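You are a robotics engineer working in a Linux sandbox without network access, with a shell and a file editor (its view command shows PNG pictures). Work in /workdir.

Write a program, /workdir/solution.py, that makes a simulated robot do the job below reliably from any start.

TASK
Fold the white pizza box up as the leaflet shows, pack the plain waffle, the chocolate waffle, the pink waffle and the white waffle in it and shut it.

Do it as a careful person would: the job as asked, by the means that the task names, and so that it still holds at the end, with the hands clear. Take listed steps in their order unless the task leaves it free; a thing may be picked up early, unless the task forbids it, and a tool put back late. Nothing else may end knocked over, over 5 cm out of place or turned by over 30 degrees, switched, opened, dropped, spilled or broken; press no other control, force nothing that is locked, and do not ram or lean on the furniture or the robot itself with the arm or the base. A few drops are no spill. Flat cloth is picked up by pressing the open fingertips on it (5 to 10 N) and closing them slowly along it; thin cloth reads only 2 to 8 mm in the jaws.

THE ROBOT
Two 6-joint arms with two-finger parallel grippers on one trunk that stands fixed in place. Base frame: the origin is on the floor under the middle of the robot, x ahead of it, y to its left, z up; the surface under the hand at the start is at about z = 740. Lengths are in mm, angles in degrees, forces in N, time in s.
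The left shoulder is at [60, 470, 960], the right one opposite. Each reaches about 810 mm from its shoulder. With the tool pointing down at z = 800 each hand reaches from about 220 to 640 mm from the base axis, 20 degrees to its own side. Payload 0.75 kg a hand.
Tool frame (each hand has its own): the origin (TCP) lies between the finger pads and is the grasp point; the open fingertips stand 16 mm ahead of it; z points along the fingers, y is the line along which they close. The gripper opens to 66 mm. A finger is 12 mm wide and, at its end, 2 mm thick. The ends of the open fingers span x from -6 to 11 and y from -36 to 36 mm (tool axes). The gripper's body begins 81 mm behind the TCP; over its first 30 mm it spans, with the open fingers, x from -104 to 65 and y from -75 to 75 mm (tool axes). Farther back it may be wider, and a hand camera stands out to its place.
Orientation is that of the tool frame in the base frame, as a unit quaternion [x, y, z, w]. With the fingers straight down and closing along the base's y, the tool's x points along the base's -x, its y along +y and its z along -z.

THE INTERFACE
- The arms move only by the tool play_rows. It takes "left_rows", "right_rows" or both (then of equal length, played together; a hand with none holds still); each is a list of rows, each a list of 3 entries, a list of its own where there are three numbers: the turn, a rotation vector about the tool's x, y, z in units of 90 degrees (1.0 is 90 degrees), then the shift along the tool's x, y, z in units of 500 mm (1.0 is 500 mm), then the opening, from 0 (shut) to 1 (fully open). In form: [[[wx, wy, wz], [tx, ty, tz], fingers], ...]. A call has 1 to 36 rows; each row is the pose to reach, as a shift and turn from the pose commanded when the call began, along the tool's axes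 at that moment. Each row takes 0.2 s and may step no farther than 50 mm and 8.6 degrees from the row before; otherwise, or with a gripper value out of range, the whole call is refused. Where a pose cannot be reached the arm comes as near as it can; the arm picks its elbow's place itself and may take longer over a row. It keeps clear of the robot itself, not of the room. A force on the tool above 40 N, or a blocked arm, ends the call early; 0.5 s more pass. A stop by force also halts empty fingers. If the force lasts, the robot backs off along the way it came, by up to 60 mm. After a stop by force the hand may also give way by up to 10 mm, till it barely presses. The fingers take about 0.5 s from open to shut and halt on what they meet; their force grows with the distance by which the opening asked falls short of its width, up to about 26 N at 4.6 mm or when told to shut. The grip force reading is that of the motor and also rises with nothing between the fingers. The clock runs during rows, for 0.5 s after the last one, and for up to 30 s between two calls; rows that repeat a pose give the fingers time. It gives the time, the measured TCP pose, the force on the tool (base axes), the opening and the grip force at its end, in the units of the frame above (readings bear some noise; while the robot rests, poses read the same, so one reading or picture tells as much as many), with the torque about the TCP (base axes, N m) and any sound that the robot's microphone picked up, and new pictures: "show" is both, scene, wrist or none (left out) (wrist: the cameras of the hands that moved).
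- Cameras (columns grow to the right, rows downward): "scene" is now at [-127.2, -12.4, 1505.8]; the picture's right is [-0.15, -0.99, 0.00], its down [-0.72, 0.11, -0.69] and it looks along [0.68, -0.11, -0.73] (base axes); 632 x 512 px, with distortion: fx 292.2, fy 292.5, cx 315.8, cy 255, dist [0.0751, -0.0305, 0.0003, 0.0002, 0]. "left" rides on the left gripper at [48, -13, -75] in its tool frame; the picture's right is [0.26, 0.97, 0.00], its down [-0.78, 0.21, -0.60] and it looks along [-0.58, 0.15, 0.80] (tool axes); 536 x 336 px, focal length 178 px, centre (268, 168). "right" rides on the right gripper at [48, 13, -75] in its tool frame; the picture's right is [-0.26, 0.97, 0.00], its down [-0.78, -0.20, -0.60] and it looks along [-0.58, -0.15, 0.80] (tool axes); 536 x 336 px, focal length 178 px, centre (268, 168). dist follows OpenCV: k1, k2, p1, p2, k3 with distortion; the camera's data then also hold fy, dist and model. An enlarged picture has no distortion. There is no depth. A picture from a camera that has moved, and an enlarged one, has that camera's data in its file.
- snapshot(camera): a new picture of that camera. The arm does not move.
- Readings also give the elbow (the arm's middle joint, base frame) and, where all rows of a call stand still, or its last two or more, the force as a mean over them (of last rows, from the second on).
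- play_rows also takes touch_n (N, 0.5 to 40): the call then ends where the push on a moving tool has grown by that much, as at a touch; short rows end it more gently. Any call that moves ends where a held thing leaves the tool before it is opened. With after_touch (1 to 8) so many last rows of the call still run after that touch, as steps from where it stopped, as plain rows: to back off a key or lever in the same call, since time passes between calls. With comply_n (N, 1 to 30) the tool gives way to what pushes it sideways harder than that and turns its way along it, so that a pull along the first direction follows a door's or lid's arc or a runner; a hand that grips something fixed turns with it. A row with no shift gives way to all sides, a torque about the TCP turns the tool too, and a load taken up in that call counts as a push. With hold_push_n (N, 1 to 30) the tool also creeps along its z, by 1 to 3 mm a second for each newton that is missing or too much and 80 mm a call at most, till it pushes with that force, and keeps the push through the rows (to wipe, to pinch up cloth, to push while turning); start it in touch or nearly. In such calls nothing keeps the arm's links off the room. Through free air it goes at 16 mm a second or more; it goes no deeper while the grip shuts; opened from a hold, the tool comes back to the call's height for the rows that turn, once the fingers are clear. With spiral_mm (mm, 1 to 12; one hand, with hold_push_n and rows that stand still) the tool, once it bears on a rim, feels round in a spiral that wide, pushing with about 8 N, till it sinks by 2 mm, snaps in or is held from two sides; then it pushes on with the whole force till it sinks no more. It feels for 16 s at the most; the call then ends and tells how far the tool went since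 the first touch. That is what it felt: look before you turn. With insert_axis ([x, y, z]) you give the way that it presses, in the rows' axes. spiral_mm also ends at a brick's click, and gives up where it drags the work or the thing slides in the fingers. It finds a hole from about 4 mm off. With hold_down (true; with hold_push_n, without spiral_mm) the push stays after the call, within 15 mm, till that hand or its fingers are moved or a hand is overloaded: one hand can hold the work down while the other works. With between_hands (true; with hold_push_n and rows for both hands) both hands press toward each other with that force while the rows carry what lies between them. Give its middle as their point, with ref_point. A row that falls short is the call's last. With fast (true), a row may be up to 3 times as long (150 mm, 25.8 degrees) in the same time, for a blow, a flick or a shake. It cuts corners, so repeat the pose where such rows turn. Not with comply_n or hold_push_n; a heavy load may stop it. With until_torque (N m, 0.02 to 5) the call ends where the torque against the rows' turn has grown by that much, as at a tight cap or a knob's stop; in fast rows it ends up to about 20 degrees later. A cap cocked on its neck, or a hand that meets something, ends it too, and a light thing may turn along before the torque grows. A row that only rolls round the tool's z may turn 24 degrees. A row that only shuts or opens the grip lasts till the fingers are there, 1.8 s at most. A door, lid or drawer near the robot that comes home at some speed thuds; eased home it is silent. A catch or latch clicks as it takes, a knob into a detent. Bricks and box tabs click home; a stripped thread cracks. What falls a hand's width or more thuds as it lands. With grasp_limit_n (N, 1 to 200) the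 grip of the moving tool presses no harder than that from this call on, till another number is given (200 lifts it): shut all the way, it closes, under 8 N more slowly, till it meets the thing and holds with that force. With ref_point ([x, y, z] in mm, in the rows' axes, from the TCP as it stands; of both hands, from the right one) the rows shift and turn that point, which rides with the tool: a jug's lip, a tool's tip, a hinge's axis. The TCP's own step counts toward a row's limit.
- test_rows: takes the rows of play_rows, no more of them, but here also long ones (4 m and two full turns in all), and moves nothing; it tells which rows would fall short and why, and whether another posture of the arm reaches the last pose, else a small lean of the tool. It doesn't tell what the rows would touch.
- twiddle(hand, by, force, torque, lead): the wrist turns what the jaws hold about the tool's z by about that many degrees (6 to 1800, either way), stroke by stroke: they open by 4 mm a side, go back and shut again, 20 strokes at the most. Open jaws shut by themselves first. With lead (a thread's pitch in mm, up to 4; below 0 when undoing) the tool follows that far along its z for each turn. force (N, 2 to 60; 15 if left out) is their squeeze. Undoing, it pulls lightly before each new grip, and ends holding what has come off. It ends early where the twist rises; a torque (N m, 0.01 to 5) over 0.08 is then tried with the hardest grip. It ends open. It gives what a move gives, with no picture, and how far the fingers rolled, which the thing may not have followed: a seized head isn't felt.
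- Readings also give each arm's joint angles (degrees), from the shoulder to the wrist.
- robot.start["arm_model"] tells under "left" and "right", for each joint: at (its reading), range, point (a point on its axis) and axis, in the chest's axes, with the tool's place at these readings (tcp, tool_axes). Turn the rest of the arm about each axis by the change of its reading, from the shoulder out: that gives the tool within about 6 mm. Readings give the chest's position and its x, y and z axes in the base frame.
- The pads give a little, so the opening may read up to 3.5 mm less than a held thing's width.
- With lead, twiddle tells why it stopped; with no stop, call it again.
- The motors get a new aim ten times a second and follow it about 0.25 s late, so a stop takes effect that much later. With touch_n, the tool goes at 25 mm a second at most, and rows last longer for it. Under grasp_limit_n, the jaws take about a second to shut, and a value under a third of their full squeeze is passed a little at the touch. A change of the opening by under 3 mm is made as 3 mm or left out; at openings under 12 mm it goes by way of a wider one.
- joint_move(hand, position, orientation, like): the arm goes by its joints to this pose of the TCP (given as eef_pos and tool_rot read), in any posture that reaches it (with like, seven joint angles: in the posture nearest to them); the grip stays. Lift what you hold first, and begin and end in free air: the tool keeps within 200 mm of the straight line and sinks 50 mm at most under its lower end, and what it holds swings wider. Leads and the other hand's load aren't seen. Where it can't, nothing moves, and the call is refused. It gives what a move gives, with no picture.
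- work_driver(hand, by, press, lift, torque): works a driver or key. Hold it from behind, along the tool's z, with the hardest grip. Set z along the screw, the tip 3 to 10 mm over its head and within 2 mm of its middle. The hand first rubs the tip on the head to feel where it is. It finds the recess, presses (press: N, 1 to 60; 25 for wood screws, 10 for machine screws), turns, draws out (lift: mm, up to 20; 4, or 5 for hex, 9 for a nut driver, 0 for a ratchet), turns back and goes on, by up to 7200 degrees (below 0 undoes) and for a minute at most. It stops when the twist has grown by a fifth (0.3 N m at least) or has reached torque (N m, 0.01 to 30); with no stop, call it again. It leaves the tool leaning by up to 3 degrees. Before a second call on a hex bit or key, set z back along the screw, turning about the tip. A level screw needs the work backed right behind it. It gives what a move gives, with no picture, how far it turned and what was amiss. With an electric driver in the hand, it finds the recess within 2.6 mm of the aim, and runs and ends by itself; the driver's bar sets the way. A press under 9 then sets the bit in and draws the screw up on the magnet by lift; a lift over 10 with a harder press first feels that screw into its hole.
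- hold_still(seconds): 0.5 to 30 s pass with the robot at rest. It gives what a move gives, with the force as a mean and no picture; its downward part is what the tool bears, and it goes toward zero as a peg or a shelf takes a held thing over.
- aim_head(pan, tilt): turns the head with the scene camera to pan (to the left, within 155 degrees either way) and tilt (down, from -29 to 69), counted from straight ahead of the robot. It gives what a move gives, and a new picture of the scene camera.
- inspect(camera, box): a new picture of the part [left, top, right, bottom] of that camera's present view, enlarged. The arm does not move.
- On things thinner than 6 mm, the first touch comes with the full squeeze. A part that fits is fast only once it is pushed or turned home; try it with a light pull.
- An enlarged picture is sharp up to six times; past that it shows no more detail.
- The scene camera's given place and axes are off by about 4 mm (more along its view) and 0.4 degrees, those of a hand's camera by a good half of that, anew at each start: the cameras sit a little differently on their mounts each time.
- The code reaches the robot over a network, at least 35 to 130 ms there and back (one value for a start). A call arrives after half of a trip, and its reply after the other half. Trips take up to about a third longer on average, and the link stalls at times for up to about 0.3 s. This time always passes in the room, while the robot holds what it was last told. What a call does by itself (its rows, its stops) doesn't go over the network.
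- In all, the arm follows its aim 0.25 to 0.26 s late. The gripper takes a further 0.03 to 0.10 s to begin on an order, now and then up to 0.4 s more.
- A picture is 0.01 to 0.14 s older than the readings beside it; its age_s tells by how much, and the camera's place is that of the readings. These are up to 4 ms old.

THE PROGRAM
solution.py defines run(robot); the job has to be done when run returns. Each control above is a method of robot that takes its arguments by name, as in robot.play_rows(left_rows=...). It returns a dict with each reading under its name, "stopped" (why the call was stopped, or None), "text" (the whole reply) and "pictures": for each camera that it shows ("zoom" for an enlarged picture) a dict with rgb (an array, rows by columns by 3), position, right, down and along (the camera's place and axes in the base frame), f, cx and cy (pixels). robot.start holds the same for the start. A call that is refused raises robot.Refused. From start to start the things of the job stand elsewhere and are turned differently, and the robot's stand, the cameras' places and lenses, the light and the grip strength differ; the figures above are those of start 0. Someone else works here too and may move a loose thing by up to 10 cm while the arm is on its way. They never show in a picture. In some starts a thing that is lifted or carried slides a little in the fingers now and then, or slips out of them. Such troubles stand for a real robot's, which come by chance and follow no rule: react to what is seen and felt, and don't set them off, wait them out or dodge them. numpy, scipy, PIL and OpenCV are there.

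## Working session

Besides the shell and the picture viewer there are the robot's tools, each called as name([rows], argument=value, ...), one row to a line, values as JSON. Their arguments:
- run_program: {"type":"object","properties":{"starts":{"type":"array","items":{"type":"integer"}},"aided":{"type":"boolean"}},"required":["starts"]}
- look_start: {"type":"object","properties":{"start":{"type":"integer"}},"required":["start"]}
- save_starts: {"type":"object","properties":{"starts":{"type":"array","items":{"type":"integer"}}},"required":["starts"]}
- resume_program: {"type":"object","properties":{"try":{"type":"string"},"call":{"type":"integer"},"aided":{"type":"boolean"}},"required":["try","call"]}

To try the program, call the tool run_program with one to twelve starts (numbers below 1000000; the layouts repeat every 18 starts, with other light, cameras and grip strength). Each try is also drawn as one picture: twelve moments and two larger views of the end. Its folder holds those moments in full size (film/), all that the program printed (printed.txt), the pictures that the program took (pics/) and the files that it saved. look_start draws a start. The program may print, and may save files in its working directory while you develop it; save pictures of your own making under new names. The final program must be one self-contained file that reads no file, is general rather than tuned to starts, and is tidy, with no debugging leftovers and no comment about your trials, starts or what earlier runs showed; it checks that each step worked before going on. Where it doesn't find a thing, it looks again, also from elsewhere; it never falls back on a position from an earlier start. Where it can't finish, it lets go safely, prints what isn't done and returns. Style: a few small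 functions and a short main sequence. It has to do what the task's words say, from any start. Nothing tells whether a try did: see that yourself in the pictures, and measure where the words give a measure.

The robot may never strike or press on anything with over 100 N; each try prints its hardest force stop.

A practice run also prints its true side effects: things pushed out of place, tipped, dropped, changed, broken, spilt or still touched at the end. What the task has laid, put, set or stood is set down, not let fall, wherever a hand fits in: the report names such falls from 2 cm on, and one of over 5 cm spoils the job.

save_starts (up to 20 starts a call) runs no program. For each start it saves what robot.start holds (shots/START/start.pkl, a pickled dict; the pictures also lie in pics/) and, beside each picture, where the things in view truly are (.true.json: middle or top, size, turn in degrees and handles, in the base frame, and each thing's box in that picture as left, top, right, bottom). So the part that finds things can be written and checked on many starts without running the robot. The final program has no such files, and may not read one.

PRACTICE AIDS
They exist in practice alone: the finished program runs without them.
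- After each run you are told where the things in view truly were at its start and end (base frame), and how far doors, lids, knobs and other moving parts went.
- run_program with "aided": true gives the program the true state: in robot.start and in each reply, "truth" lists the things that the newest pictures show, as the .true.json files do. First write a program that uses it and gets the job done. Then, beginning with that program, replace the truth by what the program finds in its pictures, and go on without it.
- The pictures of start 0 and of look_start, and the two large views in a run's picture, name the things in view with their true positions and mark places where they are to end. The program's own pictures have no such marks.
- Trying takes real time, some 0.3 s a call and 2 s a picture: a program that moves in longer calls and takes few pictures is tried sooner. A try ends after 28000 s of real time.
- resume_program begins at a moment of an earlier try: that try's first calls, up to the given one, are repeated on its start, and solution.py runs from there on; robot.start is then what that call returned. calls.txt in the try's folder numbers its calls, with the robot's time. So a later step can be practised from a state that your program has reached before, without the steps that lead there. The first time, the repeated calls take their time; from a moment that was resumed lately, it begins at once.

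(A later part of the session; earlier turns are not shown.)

View /workdir/runs/052_start7/film.png

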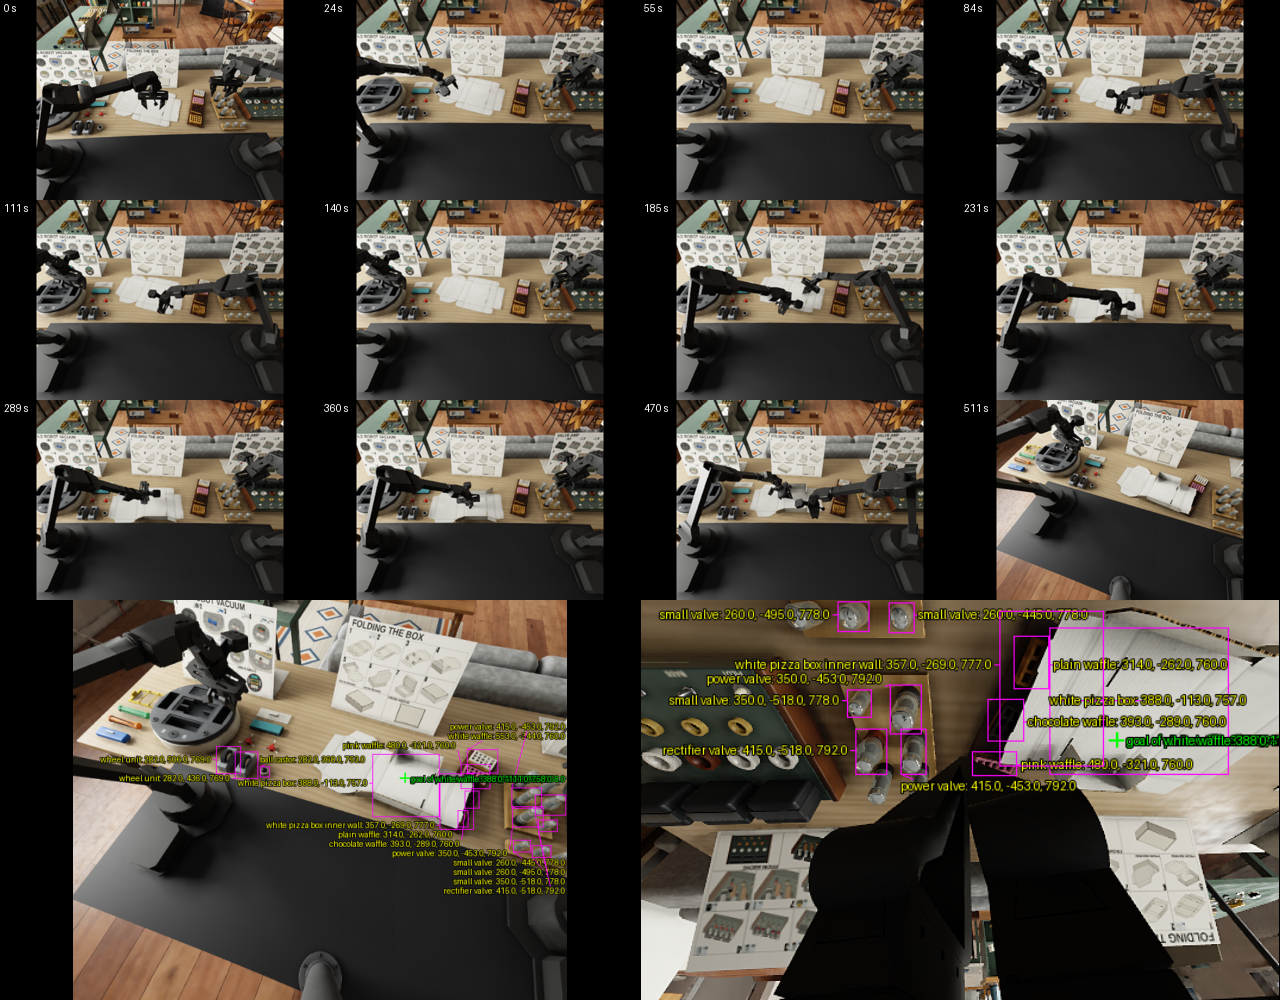

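```bash
cd /workdir && grep "^      #" runs/052_start7/trace.txt | sed -n '47,58p;62,74p;78,88p;92,101p;142,154p;158,169p' | cut -c7-150; echo; grep "^      #" runs/052_start16/trace.txt | sed -n '47,58p;98,109p' | cut -c7-150
```

```text
#47 64s joint come_down<pinch_up R tip[297.2 -49.  866.2] F[-3. -4.  1.] w66.0 
#48 67s play_ come_down<pinch_up R tip[316.7   9.3 751.1] F[1. 1. 2.] w66.0 
#49 68s play_ come_down<pinch_up R tip[317.7  10.3 745.3] F[ -5. -11.  10.] w66.0 
#50 69s play_ press<pinch_up R tip[317.6   9.9 745.1] F[ 1. -1. 13.] w66.0 
#51 71s play_ pinch_up<achieve R tip[315.7  11.6 744.5] F[-6. -6. 14.] w54.4 
#52 72s play_ pinch_up<achieve R tip[315.7  11.5 744.5] F[-1. -4. 17.] w54.4 
#53 73s play_ press<pinch_up R tip[315.5  11.2 744.5] F[ 1.  1. 20.] w54.1 
#54 74s play_ press<pinch_up R tip[315.5  10.9 744.7] F[ 2.  3. 25.] w54.1 
#55 75s play_ press<pinch_up R tip[315.5  10.7 744.7] F[ 3.  2. 29.] w54.1 
#56 77s play_ pinch_up<achieve R tip[314.7  10.3 746.2] F[-4. -4. 21.] w51.0 
#57 80s play_ pinch_up<achieve R tip[321.5   6.7 760.5] F[-3.  1. 22.] w41.1 
#58 84s play_ pinch_up<achieve R tip[313.1  12.  756.7] F[ 4.  7. -3.] w65.6 
#62 90s joint come_down<pinch_up R tip[295.8 -74.1 866. ] F[-4. -5.  0.] w65.6 
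#63 93s play_ come_down<pinch_up R tip[315.7 -15.9 750.2] F[0. 2. 2.] w65.6 
#64 95s play_ come_down<pinch_up R tip[316.1 -14.  744.3] F[ 0. -1.  6.] w65.6 
#65 96s play_ press<pinch_up R tip[316.2 -14.  744.2] F[ 2.  3. 10.] w65.6 
#66 97s play_ press<pinch_up R tip[316.2 -14.  744.2] F[ 3.  4. 14.] w65.6 
#67 99s play_ pinch_up<achieve R tip[317.7 -14.8 744.1] F[-6. -9. 16.] w57.5 
#68 99s play_ pinch_up<achieve R tip[317.6 -14.9 744.1] F[-0.  1. 17.] w57.5 
#69 100s play_ press<pinch_up R tip[317.6 -14.9 744.1] F[ 1.  0. 17.] w57.5 
#70 102s play_ press<pinch_up R tip[317.6 -15.  744.1] F[ 1.  4. 21.] w57.5 
#71 103s play_ press<pinch_up R tip[317.7 -14.9 744.1] F[ 5.  8. 32.] w57.5 
#72 104s play_ pinch_up<achieve R tip[316.1 -14.8 746.1] F[-5. -4. 31.] w51.3 
#73 107s play_ pinch_up<achieve R tip[323.8 -19.  759.3] F[-3.  2. 26.] w41.5 
#74 111s play_ pinch_up<achieve R tip[311.3 -12.5 756.4] F[ 4.  7. -3.] w66.0 
#78 117s joint come_down<pinch_up R tip[296.4 -74.7 865.3] F[-2. -4.  0.] w66.0 
#79 120s play_ come_down<pinch_up R tip[317.6 -18.7 751.3] F[1. 2. 3.] w66.0 
#80 122s play_ come_down<pinch_up R tip[316.5 -17.5 745.4] F[ -5. -10.  10.] w66.0 
#81 123s play_ press<pinch_up R tip[316.6 -17.4 745.3] F[-4. -9. 15.] w66.0 
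#82 125s play_ pinch_up<achieve R tip[311.6 -15.2 744.4] F[-11. -13.  19.] w55.1 
#83 126s play_ pinch_up<achieve R tip[311.2 -15.5 744.5] F[-2. -4. 20.] w54.7 
#84 127s play_ press<pinch_up R tip[311.3 -15.9 744.7] F[-2. -6. 25.] w54.4 
#85 128s play_ press<pinch_up R tip[311.4 -16.2 744.6] F[-0. -3. 28.] w54.4 
#86 129s play_ pinch_up<achieve R tip[311.  -16.2 745.4] F[-4. -7. 19.] w46.2 
#87 132s play_ pinch_up<achieve R tip[321.4 -19.5 759.5] F[-3. -3. 17.] w41.1 
#88 136s play_ pinch_up<achieve R tip[313.6 -13.4 755.7] F[ 4.  7. -3.] w65.6 
#92 142s joint come_down<pinch_up R tip[300.4 -74.8 866. ] F[-3. -5.  1.] w65.6 
#93 145s play_ come_down<pinch_up R tip[319.3 -17.9 749.3] F[1. 2. 2.] w65.6 
#94 146s play_ come_down<pinch_up R tip[320.4 -14.8 744.5] F[-4. -8.  6.] w65.6 
#95 147s play_ press<pinch_up R tip[320.6 -14.8 744.5] F[-0. -2. 16.] w65.6 
#96 149s play_ pinch_up<achieve R tip[318.6 -14.  744.1] F[-8. -9. 12.] w54.4 
#97 150s play_ pinch_up<achieve R tip[318.5 -14.1 744.3] F[-1. -2. 15.] w54.1 
#98 151s play_ press<pinch_up R tip[318.3 -14.3 744.2] F[ 1.  1. 19.] w54.1 
#99 152s play_ press<pinch_up R tip[318.4 -14.6 744.1] F[ 2.  2. 27.] w53.7 
#100 154s play_ pinch_up<achieve R tip[319.5 -16.4 745.4] F[-1.  0. 22.] w49.3 
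#101 158s play_ pinch_up<achieve R tip[327.4 -19.7 760.2] F[ 2. -0.  4.] w43.2 
#142 239s joint come_down<pinch_up L tip[453.3 125.7 867.6] F[-6.  4. -0.] w43.9 
#143 242s play_ come_down<pinch_up L tip[484.7  75.4 748.8] F[-3.  2.  2.] w66.0 
#144 243s play_ come_down<pinch_up L tip[485.4  73.4 743.8] F[-7.  6.  5.] w66.0 
#145 244s play_ press<pinch_up L tip[485.4  73.5 743.5] F[ 3. -3.  8.] w66.0 
#146 246s play_ press<pinch_up L tip[485.3  73.9 743.3] F[-1.  0. 12.] w66.0 
#147 248s play_ pinch_up<achieve L tip[483.3  76.2 743. ] F[ 9. -7.  3.] w54.7 
#148 248s play_ pinch_up<achieve L tip[483.2  76.3 743. ] F[-7.  7. 13.] w54.1 
#149 249s play_ press<pinch_up L tip[483.4  76.2 742.8] F[ 1. -0. 18.] w54.1 
#150 250s play_ press<pinch_up L tip[483.2  76.4 742.3] F[-2.  2. 24.] w54.1 
#151 252s play_ press<pinch_up L tip[483.2  76.4 742.2] F[ 7. -5. 28.] w54.1 
#152 253s play_ pinch_up<achieve L tip[483.4  77.9 744.3] F[ 7. -6. 14.] w46.2 
#153 256s play_ pinch_up<achieve L tip[471.5  78.7 758.3] F[ 1. -1. 24.] w41.1 
#154 260s play_ pinch_up<achieve L tip[489.3  75.7 755.5] F[-6.  5.  2.] w66.0 
#158 267s joint come_down<pinch_up L tip[449.2 127.8 868.3] F[-5.  4.  0.] w66.0 
#159 270s play_ come_down<pinch_up L tip[482.7  76.7 750.6] F[-0.  1.  2.] w66.0 
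#160 271s play_ come_down<pinch_up L tip[482.6  77.  743.1] F[-2.  2.  5.] w66.0 
#161 272s play_ press<pinch_up L tip[482.9  77.  742.8] F[ 4. -3. 13.] w65.6 
#162 274s play_ pinch_up<achieve L tip[478.4  78.7 743.1] F[ 7. -6.  1.] w54.1 
#163 275s play_ pinch_up<achieve L tip[478.5  78.7 742.9] F[-8.  6.  9.] w54.4 
#164 276s play_ press<pinch_up L tip[478.4  78.7 742.7] F[ 6. -5. 15.] w54.1 
#165 277s play_ press<pinch_up L tip[478.2  78.9 742.8] F[ 2. -3. 22.] w54.1 
#166 278s play_ press<pinch_up L tip[478.1  79.  742.6] F[ 4. -2. 28.] w54.1 
#167 280s play_ pinch_up<achieve L tip[477.9  80.  744.8] F[ 6. -4. 17.] w47.9 
#168 283s play_ pinch_up<achieve L tip[467.9  80.7 760.3] F[-0.  1. 29.] w45.9 
#169 286s play_ pinch_up<achieve L tip[470.5  75.2 766.1] F[ 0. -2. -0.] w43.5 

#47 68s joint come_down<pinch_up L tip[260.4 165.8 863.3] F[-3.  5.  0.] w66.0 
#48 71s play_ come_down<pinch_up L tip[282.4 108.2 749.2] F[ 2. -2.  2.] w66.0 
#49 72s play_ come_down<pinch_up L tip[281.3 108.7 741.7] F[0. 2. 8.] w66.0 
#50 74s play_ press<pinch_up L tip[281.5 108.6 741.8] F[-1.  2. 14.] w66.0 
#51 76s play_ pinch_up<achieve L tip[284.1 106.1 741.6] F[-6.  8. 12.] w54.7 
#52 76s play_ pinch_up<achieve L tip[284.2 106.4 741.5] F[ 2. -4. 13.] w55.1 
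#53 78s play_ press<pinch_up L tip[284.4 106.5 741.6] F[ 3. -3. 16.] w55.1 
#54 79s play_ press<pinch_up L tip[284.4 106.8 741.7] F[ 3. -2. 25.] w55.1 
#55 80s play_ press<pinch_up L tip[284.5 106.9 741.7] F[ 4. -5. 26.] w55.1 
#56 82s play_ pinch_up<achieve L tip[283.6 106.8 743.6] F[-4.  6. 27.] w49.3 
#57 85s play_ pinch_up<achieve L tip[291.1 105.8 760.8] F[-6.  2. 25.] w46.2 
#58 87s play_ pinch_up<achieve L tip[293.9 106.4 764.1] F[-3.  4.  0.] w43.2 
#98 168s joint come_down<pinch_up L tip[474.2 221.3 866.1] F[-7.  4.  0.] w43.5 
#99 170s play_ come_down<pinch_up L tip[514.4 176.4 748.7] F[0. 0. 2.] w66.0 
#100 172s play_ come_down<pinch_up L tip[516.5 176.6 742. ] F[-10.   6.   4.] w66.0 
#101 173s play_ press<pinch_up L tip[517.1 176.5 741.7] F[ 4. -3. 13.] w65.6 
#102 175s play_ pinch_up<achieve L tip[511.4 178.4 741.3] F[10. -5. -2.] w54.4 
#103 176s play_ pinch_up<achieve L tip[511.  178.4 741.6] F[-9.  7.  8.] w53.7 
#104 177s play_ press<pinch_up L tip[510.8 178.7 741.7] F[-4.  3. 17.] w54.1 
#105 178s play_ press<pinch_up L tip[510.9 178.7 741.7] F[-4.  2. 24.] w53.7 
#106 179s play_ press<pinch_up L tip[510.8 178.8 741.8] F[ 2. -0. 28.] w54.1 
#107 181s play_ pinch_up<achieve L tip[510.1 179.3 743.1] F[ 8. -5. 14.] w49.0 
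#108 184s play_ pinch_up<achieve L tip[500.5 180.6 761. ] F[ 0. -1. 28.] w46.6 
#109 185s play_ pinch_up<achieve L tip[502.2 176.9 763.1] F[-0.  0. -3.] w43.5 
```

```bash
cd /workdir && for d in runs/050_start*; do ls -l --time-style=full-iso $d/pics | sed -n '2p;$p' | awk '{printf "%s ", substr($7,1,8)}'; echo $d; done; for s in 16 7; do ls -l --time-style=full-iso runs/052_start$s/st*.pkl | sort -k7 | awk '{printf "%s %s; ", substr($7,1,8), $9}' | sed 's/runs[^ ]*\/st//g'; echo; done
```

```text
00:00:00 00:00:00 runs/050_start0
00:00:00 00:00:00 runs/050_start1
00:00:00 00:00:00 runs/050_start2
00:00:00 00:00:00 runs/050_start3
00:00:00 00:00:00 runs/050_start4
00:00:00 00:00:00 runs/050_start5
14:09:09 1_0.pkl; 14:10:19 2_0.pkl; 14:12:13 3_0.pkl; 14:12:41 4_0.pkl; 14:13:35 5_0.pkl; 14:15:21 5_1.pkl; 14:17:08 5_2.pkl; 14:18:54 5_3.pkl; 
14:09:06 1_0.pkl; 14:10:08 1_1.pkl; 14:11:03 1_2.pkl; 14:11:46 1_3.pkl; 14:12:37 2_0.pkl; 14:14:32 3_0.pkl; 14:15:08 4_0.pkl; 14:16:02 4_1.pkl; 14:17:01 5_0.pkl; 14:18:57 7_0.pkl; 14:20:32 8_0.pkl; 14:22:09 9_0.pkl; 14:22:40 10_0.pkl; 
```

```bash
cd /workdir && ls src dev && wc -l src/*.py && cat build.sh && cat tr.sh
```

```text
dev:
arm.py
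base.py
blank.py
box.py
calib.py
cam.py
dbg.py
e1.py
e10.py
e11.py
e12.py
e13.py
e14.py
e15.py
e16.py
e17.py
e18.py
e19.py
e2.py
e20.py
e21.py
e22.py
e23.py
e24.py
e25.py
e26.py
e27.py
e28.py
e29.py
e3.py
e4.py
e5.py
e6.py
e7.py
e8.py
e9.py
exp.py
fit.py
geo.py
kin.py
lid.py
look.py
moves.py
pack.py
plan.py
waffle.py
wrap.py

src:
01_geometry.py
02_cameras.py
03_blank.py
04_arms.py
05_box.py
06_measuring.py
07_planning.py
08_moves.py
09_folding.py
10_lid.py
11_waffles.py
12_main.py
   84 src/01_geometry.py
   66 src/02_cameras.py
   65 src/03_blank.py
  246 src/04_arms.py
  195 src/05_box.py
  117 src/06_measuring.py
   88 src/07_planning.py
  106 src/08_moves.py
  169 src/09_folding.py
   90 src/10_lid.py
  134 src/11_waffles.py
   75 src/12_main.py
 1435 total
#!/bin/bash
# ./build.sh final | ./build.sh [stop_at [run stage [extra.py]]]
cd /workdir
if [ "$1" = final ]; then cat src/*.py > solution.py; else
R=None; [ -n "$2" ] && [ "$2" != - ] && R="('$2', '$3')"
(cat src/*.py; echo; echo "STOP_AT, RESUME = ${1:-0}, $R"; cat dev/wrap.py; [ -n "$4" ] && cat dev/$4.py) > solution.py
[ "$R" != None ] && grep "^STAGE $3 " runs/$2/trace.txt; fi
python3 -m py_compile solution.py; date
#!/bin/bash
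grep -v "^      #" /workdir/runs/$1/trace.txt | cut -c1-${2:-190}
```

```bash
cd /workdir && cat src/01*.py src/02*.py src/03*.py src/04*.py
```

```text
"""Folds the pizza box as its leaflet shows, packs the four waffles and shuts the lid.

Lengths are in mm, angles in degrees, forces in N. The box frame has its origin on the table under the
middle of the box's floor, x across the box and y from the front wall toward the lid.
"""
import copy
from collections import namedtuple
from contextlib import suppress
from itertools import product

import cv2
import numpy as np
from scipy.ndimage import gaussian_filter, map_coordinates
from scipy.optimize import least_squares
from scipy.spatial.transform import Rotation

TABLE = 740.0
CARD = 3.0
X, Y, UP = np.eye(3)


class Trouble(Exception):
    """A step that could not be finished."""


class Slip(Trouble):
    """What lay between the fingers has left them."""


# ---------------------------------------------------------------- geometry

def vec(*values):
    return np.array(values, float)


def unit(v):
    return np.asarray(v, float) / np.linalg.norm(v, axis=-1, keepdims=True)


def capped(v, most):
    return v * min(1, most / (np.linalg.norm(v) + 1e-9))


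def spin(degrees):
    return Rotation.from_rotvec(degrees, degrees=True).as_matrix()


def spin_of(R):
    return Rotation.from_matrix(R).as_rotvec(degrees=True)


def turn(axis, degrees):
    (x, y, z), c, s = axis, np.cos(np.radians(degrees)), np.sin(np.radians(degrees))
    return c * np.eye(3) + s * np.array([[0, -z, y], [z, 0, -x], [-y, x, 0]]) + (1 - c) * np.outer(axis, axis)


def wrap(degrees):
    return (degrees + 180) % 360 - 180


def polar(degrees):
    return np.cos(np.radians(degrees)), np.sin(np.radians(degrees))


def bearing(v):
    return np.degrees(np.arctan2(v[1], v[0]))


def attitude(along, closing):
    """The tool orientation whose fingers point `along` and close as nearly as may be along `closing`."""
    z = unit(along)
    y = unit(closing - np.dot(closing, z) * z)
    return np.column_stack([np.cross(y, z), y, z])


def leaning(toward, lean, roll=0):
    """Fingers leaning from straight down toward a bearing, closing across it but for the roll."""
    return turn(UP, toward) @ turn(Y, 180 - lean) @ turn(UP, roll)


def course_of(table):
    """A table whose first column counts steps, filled in step by step."""
    table = np.array(table, float)
    return np.column_stack([np.interp(np.arange(table[-1, 0] + 1), table[:, 0], part) for part in table.T[1:]])
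# ---------------------------------------------------------------- cameras

class View:
    """A picture with its camera."""

    def __init__(self, picture):
        self.rgb = picture["rgb"]
        self.place = vec(*picture["position"])
        self.axes = np.column_stack([picture[k] for k in ("right", "down", "along")])
        self.focal = vec(picture["f"], picture.get("fy", picture["f"]))
        self.centre = vec(picture["cx"], picture["cy"])
        self.bend = (0, 0) if picture.get("dist") is None else picture["dist"][:2]
        self.size = vec(*self.rgb.shape[1::-1])
        self.light = gaussian_filter(np.log(self.rgb[..., 2] + 15.0), 0.7)
        self.paleness = self.light - 0.6 * gaussian_filter(np.log(self.rgb[..., 0] + 15.0), 0.7)

    def seen_from(self, place, axes):
        other = copy.copy(self)
        other.place, other.axes = place, axes
        return other

    def nudged(self, by):
        return self.seen_from(self.place + by[:3], spin(by[3:]) @ self.axes)

    def pixel(self, points):
        d = (points - self.place) @ self.axes
        xy = d[..., :2] / np.maximum(d[..., 2:], 1)
        r2 = (xy ** 2).sum(-1, keepdims=True)
        return xy * (1 + self.bend[0] * r2 + self.bend[1] * r2 ** 2) * self.focal + self.centre

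    def shows(self, pixels, margin=3):
        return ((pixels > margin) & (pixels < self.size - 1 - margin)).all(-1)

    def from_above(self, xs, ys, z):
        """The picture laid out on the level plane at height z, rows along xs and columns along ys."""
        grid = np.stack(np.broadcast_arrays(xs[:, None], ys[None], z), -1)
        return cv2.remap(self.rgb, self.pixel(grid).astype(np.float32), None, cv2.INTER_LINEAR)

    def normals(self, points, along, outward):
        """Where points of edges lie in the picture, and the way across each edge there."""
        at = self.pixel(points)
        tangent = unit(self.pixel(points + 0.5 * along) - at + 1e-9)
        across = tangent[:, ::-1] * [1, -1]
        side = np.sign(((self.pixel(points + 0.5 * outward) - at) * across).sum(1, keepdims=True))
        return at, across * side

    def edges(self, at, across, reach, image=None):
        """The nearby places where the picture falls from light to dark, and which of them were found."""
        steps = np.linspace(-reach, reach, 33)
        line = at[:, None] + across[:, None] * steps[:, None]
        image = self.light if image is None else image
        drop = sample(image, line - 0.8 * across[:, None]) - sample(image, line + 0.8 * across[:, None])
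        lit = np.exp(sample(self.light, line - 2 * across[:, None]))
        best = (drop * lit ** 1.5).argmax(1)
        each = np.arange(len(at))
        return line[each, best], (drop[each, best] > 0.04) & (best > 0) & (best < 32) & self.shows(at)


def sample(image, pixels):
    return map_coordinates(image, [pixels[..., 1], pixels[..., 0]], order=1, mode="nearest")


def misses(view, points, found, across):
    return ((view.pixel(points) - found) * across).sum(1)


# ---------------------------------------------------------------- the flat blank

HALF_OUTLINE = [(42, -183.5), (44, -186.7), (74, -186.7), (76, -183.5), (101.5, -183.5), (104, -135.5), (104, -129),
                (108, -129), (110, -135.4), (145, -135.4), (155, -115.4), (155, -75.7), (157, -75.7), (157, 75.7),
                (155, 75.7), (155, 113), (145, 133), (110, 133), (102.4, 136), (110, 137), (120, 143), (132, 158),
                (144.5, 182), (144.5, 254), (102.4, 270), (102.4, 277.2), (97.5, 277.2), (86, 317.8)]
OUTLINE = np.array(HALF_OUTLINE + [(-x, y) for x, y in HALF_OUTLINE[::-1]])
SLOTS = [np.array([(a, -74.7), (a, -70), (b, -70), (b, -74.7)]) for a, b in ((41, 77), (-77, -41))]


def rim(polygon, step=5.0):
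    """Points along a polygon's longer edges, with the directions along the edge and out of the polygon."""
    points, along = [], []
    for a, b in zip(polygon, np.roll(polygon, -1, 0)):
        length = np.linalg.norm(b - a)
        for t in np.arange(2.5, length - 2.4, step) if length > 4.5 else ():
            points.append((*(a + (b - a) * t / length), CARD))
            along.append((*(b - a) / length, 0))
    return np.array(points), np.array(along), np.cross(along, UP)


BLANK_RIM = [np.concatenate(part) for part in zip(rim(OUTLINE), *(rim(slot, 3) for slot in SLOTS))]


def placed(pose, points):
    """Box-frame points in the base frame, for a pose (x, y, yaw) of the box."""
    return np.asarray(points, float) @ turn(UP, pose[2]).T + vec(pose[0], pose[1], TABLE)


def rim_at(pose):
    R = turn(UP, pose[2]).T
    return placed(pose, BLANK_RIM[0]), BLANK_RIM[1] @ R, BLANK_RIM[2] @ R


def rough_blank(view):
    """The pose at which the blank's outline best matches a pale patch on the table."""
    cell = 3.0
    xs, ys = np.arange(-130, 1000, cell), np.arange(-560, 720, cell)
    blue = view.from_above(xs, ys, TABLE + CARD)[..., 2].astype(np.float32)
    middle = blue[(xs > 260) & (xs < 580)][:, (ys > -200) & (ys < 380)]
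    card = np.percentile(middle, 85)
    paleness = np.clip((blue / card - 0.72) / 0.2, 0, 1).astype(np.float32)
    best = (-1, None)
    for yaw in range(0, 360, 3):
        shape = np.zeros((240, 240), np.uint8)
        corners = OUTLINE @ turn(UP, yaw)[:2, :2].T / cell + 120
        cv2.fillPoly(shape, [np.round(corners[:, ::-1] * 16).astype(np.int32)], 1, shift=4)
        inside = (shape - cv2.erode(shape, np.ones((9, 9)))).astype(np.float32)
        outside = (cv2.dilate(shape, np.ones((9, 9))) - shape).astype(np.float32)
        score = cv2.matchTemplate(paleness, inside / inside.sum() - outside / outside.sum(), cv2.TM_CCORR)
        row, column = np.unravel_index(score.argmax(), score.shape)
        if score.max() > best[0]:
            best = (score.max(), vec(xs[row + 120], ys[column + 120], yaw))
    return best[1]


def fit_rim(view, pose, reaches):
    """The pose that lays the blank's outline on the picture's edges."""
    for reach in reaches:
        at, across = view.normals(*rim_at(pose))
        found, ok = view.edges(at, across, reach)
        if ok.any():
            pose = least_squares(lambda p: misses(view, placed(p, BLANK_RIM[0][ok]), found[ok], across[ok]), pose,
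                                 loss="cauchy", f_scale=max(0.5, reach / 5)).x
    return pose


# ---------------------------------------------------------------- the arms

FLANGE = np.array([[0, 0, 1.0], [0, 1, 0], [-1, 0, 0]])
STIFFNESS = vec(2.0, 5.5, 4.0, 0.7, 2.7, 0.5) * 1000 * np.radians(1)    # of the joints, N mm per square degree
OPEN = 66.0
FREE = np.zeros(3)


def fingertip(finger=0, width=0.0):
    """The middle of a finger's end in the tool frame; finger is -1 or 1, or 0 for both when shut."""
    return vec(2.5, finger * width / 2, 14.8)


def droop(R):
    """How far the lowest corner of a finger's end lies under that end's middle."""
    return 5 * abs(R[2, 0]) + 1.2 * abs(R[2, 1])


def strides(a, b):
    """How many rows it takes from one pose to another."""
    return int(max(np.linalg.norm(b[0] - a[0]) / 45, np.linalg.norm(spin_of(a[1].T @ b[1])) / 8)) + 1


def between(a, b, t):
    return a[0] + t * (b[0] - a[0]), a[1] @ spin(t * spin_of(a[1].T @ b[1])), b[2]


class Arm:
    """One arm. Its motors' joint angles give the true pose once `error` is known."""

    def __init__(self, name, start):
        self.name = name
        self.side = 1 if name == "right" else -1
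        self.shoulder = vec(60, -470 * self.side, 960)
        self.error = np.zeros(18)    # joint offsets; shift and tilt of the shoulder; shift and turn of the camera
        self.read(start)
        self.told = self.motor_pose(self.q)
        self.aim = (*self.pose(), self.width, FREE)
        camera, (p, R) = View(start["pictures"][name]), self.told
        self.mount = R.T @ (camera.place - p), R.T @ camera.axes

    def read(self, reply):
        get = lambda key: reply[f"{self.name}_{key}"]
        angles = np.delete(get("joint angles"), 2)
        q = self.motor_joints(vec(*get("eef_pos")), Rotation.from_quat(get("tool_rot")).as_matrix(), angles)
        self.q = angles if q is None else q
        self.force, self.width = vec(*get("ft_force")), get("gripper_width")

    def motor_pose(self, q):
        upper = turn(UP, self.side * q[0]) @ turn(Y, q[1])
        fore = upper @ turn(Y, q[2] - 90)
        R = fore @ turn(X, self.side * q[3]) @ turn(Y, q[4]) @ turn(X, self.side * q[5]) @ FLANGE
        return self.shoulder + upper @ vec(60, 0, 300) + 300 * fore[:, 0] + 200 * R[:, 2], R

    def motor_joints(self, p, R, like):
        wrist = p - 200 * R[:, 2] - self.shoulder
        span, upper, fore = np.linalg.norm(wrist), np.hypot(60, 300), 300
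        if span > upper + fore - 1:
            return None
        rise = bearing((np.hypot(*wrist[:2]), wrist[2]))
        corner = lambda a, b: np.degrees(np.arccos((a * a + span * span - b * b) / (2 * a * span)))
        lift, pitch = bearing((60, 300)) - rise - corner(upper, fore), corner(fore, upper) - rise
        M = (turn(UP, bearing(wrist)) @ turn(Y, pitch)).T @ R @ FLANGE.T
        bend = np.degrees(np.arccos(np.clip(M[0, 0], -1, 1)))
        twist, roll = self.side * bearing((-M[2, 0], M[1, 0])), self.side * bearing((M[0, 2], M[0, 1]))
        arm = self.side * bearing(wrist), lift, pitch + 90 - lift
        both = vec(*arm, twist, bend, roll), vec(*arm, wrap(twist + 180), -bend, wrap(roll + 180))
        return min(both, key=lambda q: np.abs(q - like)[3:5].sum())

    def pose(self, q=None, error=None):
        """The true pose of the tool at these motor angles."""
        e = self.error if error is None else error
        p, R = self.motor_pose((self.q if q is None else q) + e[:6])
        tilt = spin(e[9:12])
        return self.shoulder + e[6:9] + tilt @ (p - self.shoulder), tilt @ R

    def joints(self, p, R, like=vec(0, 0, 90, 0, 60, 0)):
        """The motor angles for a true pose, or None where the arm cannot take it."""
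        back = spin(self.error[9:12]).T
        q = self.motor_joints(self.shoulder + back @ (p - self.shoulder - self.error[6:9]), back @ R, like)
        if q is None or q[1] > 68 or q[2] < 20 or q[4] > 122 or np.abs(q[[3, 5]]).max() > 168:
            return None
        return q - self.error[:6]

    def camera(self, view, q=None, error=None):
        """A picture of the hand's camera, seen from where that camera truly is."""
        e = self.error if error is None else error
        p, R = self.pose(q, e)
        return view.seen_from(p + R @ (self.mount[0] + e[12:15]), R @ self.mount[1] @ spin(e[15:]))

    def yielding(self, q):
        """How far each joint sags under the arm's weight, and the play that its friction leaves."""
        fore = turn(Y, q[1] + q[2] - 90)
        hand = 1.025 * (fore @ turn(X, q[3]) @ turn(Y, q[4]))[0, 0]
        elbow = 4.25 * fore[0, 0] + hand
        shoulder = elbow + 7.0 * np.sin(np.radians(q[1] + 11.3))
        return (vec(0, 0.125 * shoulder + 0.042, 0.251 * elbow - 0.572, 0, 0.11 * hand, 0),
                vec(0.122, 0.261 + 0.066 * shoulder, 0.729 - 0.082 * elbow, 0.17, 0.19, 0.156))

    def levers(self, q):
        """How far the fingertips go for a degree of each joint."""
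        tips = np.array([p + R @ fingertip() for p, R in map(self.motor_pose, q + np.eye(7, 6) * 0.1)])
        return (tips[:6] - tips[6]) / 0.1

    def bracing(self, q, push):
        """How far beyond these angles the joints have to be asked for the fingertips to give this push."""
        return self.levers(q) @ push / STIFFNESS if push.any() else 0

    def above(self, p, R, height, inward):
        """A place that high over p and at least that far toward the shoulder, where the hand can be turned so."""
        for back in range(inward, 200, 10):
            place = p + height * UP + back * unit((self.shoulder - p) * (0.6, 1, 0))
            q = self.joints(place, R)
            if q is not None and q[2] > 30:
                return place
        raise Trouble(f"the {self.name} arm cannot reach over {p.round()}")

    def tip(self):
        p, R = self.pose()
        return p + R @ fingertip()

    def lag(self):
        return self.aim[0] + self.aim[1] @ fingertip() - self.tip()

    def lacking(self):
        """The further push that would make up for the fingertips' lag."""
        levers = self.levers(self.q)
        return np.linalg.solve(levers.T @ (levers / STIFFNESS[:, None]), self.lag())

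    def orders(self, steps):
        """The poses to ask of the motors for these true poses: each beyond the joints' sag and play."""
        q = self.q
        sag, play = self.yielding(q)
        asked = self.motor_joints(*self.told, q)
        lead = np.clip((asked + sag - q) / play, -1, 1) if asked is not None else 0
        orders = []
        for p, R, width, push in steps:
            before, q = q, self.joints(p, R, q)
            if q is None:
                raise Trouble(f"the {self.name} arm cannot reach {p.round()}")
            sag, play = self.yielding(q)
            q = q + self.bracing(q, push)
            lead = np.clip(lead + (q - before) / 0.12, -1, 1)
            orders.append((*self.motor_pose(q - sag + lead * play), width))
        return orders

    def rows(self, orders):
        p0, R0 = self.told
        return [[(spin_of(R0.T @ R) / 90).tolist(), (R0.T @ (p - p0) / 500).tolist(), width / OPEN] for p, R, width in orders]

    def steps(self, *waypoints, pace=25):
        """Waypoints (place, orientation, opening, push; None keeps it) cut into steps of `pace` mm at the most."""
        steps, last = [], self.aim
        for waypoint in waypoints:
            goal = [old if new is None else new for old, new in zip(last, (*waypoint, None, None, None, None))]
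            swing = spin_of(last[1].T @ goal[1])
            count = int(max(np.linalg.norm(goal[0] - last[0]) / pace, np.linalg.norm(swing) / min(5, pace),
                            np.linalg.norm(goal[3] - last[3]) / 8) + 0.999)
            for t in np.arange(1, max(count, 1) + 1) / max(count, 1):
                steps.append((last[0] + t * (goal[0] - last[0]), last[1] @ spin(t * swing),
                              float(last[2] + t * (goal[2] - last[2])), last[3] + t * (goal[3] - last[3])))
            last = goal
        return steps


class Rig:
    """The robot with its two arms and its head."""

    def __init__(self, robot):
        self.robot = robot
        self.arms = self.left, self.right = Arm("left", robot.start), Arm("right", robot.start)
        self.scene = View(robot.start["pictures"]["scene"])
        self.head_error = np.zeros((2, 3))    # shift and turn of the scene camera, in its own axes
        self.white = np.ones(3)    # the colour of the card in this light
        self.clicks = 0

    def other(self, arm):
        return self.left if arm is self.right else self.right

    def call(self, control, **arguments):
        try:
            reply = getattr(self.robot, control)(**arguments)
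        except self.robot.Refused as refusal:
            raise Trouble(str(refusal)) from None
        for arm in self.arms if "left_eef_pos" in reply else ():
            arm.read(reply)
        self.clicks += reply.get("heard", "").count("click")
        return reply

    def check(self, reply):
        """After a stop the motors hold the arms where they are."""
        if reply["stopped"] or "out of reach" in reply["text"]:
            for arm in self.arms:
                arm.told, arm.aim = arm.motor_pose(arm.q - arm.yielding(arm.q)[0]), (*arm.pose(), arm.aim[2], FREE)
            reason = reply["stopped"] or "a pose is out of reach"
            raise (Slip if "left the tool" in reason else Trouble)(reason)

    def jump(self, arm, p, R):
        """Goes through free air by the joints."""
        q = arm.joints(p, R)
        if q is None:
            raise Trouble(f"the {arm.name} arm cannot reach {p.round()}")
        told = arm.motor_pose(q - arm.yielding(q)[0])
        reply = self.call("joint_move", hand=arm.name, position=told[0].tolist(),
                          orientation=Rotation.from_matrix(told[1]).as_quat().tolist(), like=np.insert(q, 2, 0).tolist())
        arm.told, arm.aim = told, (p, R, arm.aim[2], FREE)
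        self.check(reply)

    def play(self, paths, **options):
        """Plays the steps of one arm or both."""
        length = max(map(len, paths.values()))
        paths = {arm: (path + path[-1:] * length)[:length] for arm, path in paths.items()}
        orders = {arm: [(*arm.told, 0)] + arm.orders(path) for arm, path in paths.items()}
        cuts = [max(strides(*each[k:k + 2]) for each in orders.values()) for k in range(length)]
        ticks = [(k, (n + 1) / count) for k, count in enumerate(cuts) for n in range(count)]
        for first in range(0, len(ticks), 36):
            part = ticks[first:first + 36]
            asked = {arm: [between(*each[k:k + 2], t) for k, t in part] for arm, each in orders.items()}
            reply = self.call("play_rows", **{arm.name + "_rows": arm.rows(each) for arm, each in asked.items()}, **options)
            for arm, path in paths.items():
                arm.told, arm.aim = asked[arm][-1][:2], path[part[-1][0]]
            self.check(reply)

    def move(self, arm, *waypoints, pace=25, **options):
        self.play({arm: arm.steps(*waypoints, pace=pace)}, **options)

    def grip(self, arm, width, force=200):
        """Moves the fingers alone."""
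        reply = self.call("play_rows", **{arm.name + "_rows": [[[0, 0, 0], [0, 0, 0], width / OPEN]] * 2}, grasp_limit_n=force)
        arm.aim = (*arm.aim[:2], width, arm.aim[3])
        self.check(reply)

    def glance(self, arm):
        return arm.camera(View(self.call("snapshot", camera=arm.name)["pictures"][arm.name]))

    def face(self, pan, tilt):
        self.scene = View(self.call("aim_head", pan=pan, tilt=tilt)["pictures"]["scene"])

    def zoom(self, points, margin=8):
        """An enlarged scene picture that holds these points."""
        pixels = self.scene.pixel(np.asarray(points))
        box = np.r_[np.maximum(pixels.min(0) - margin, 0), np.minimum(pixels.max(0) + margin, self.scene.size)]
        view = View(self.call("inspect", camera="scene", box=[int(v) for v in box])["pictures"]["zoom"])
        return view.nudged((self.head_error @ self.scene.axes.T).ravel())
```

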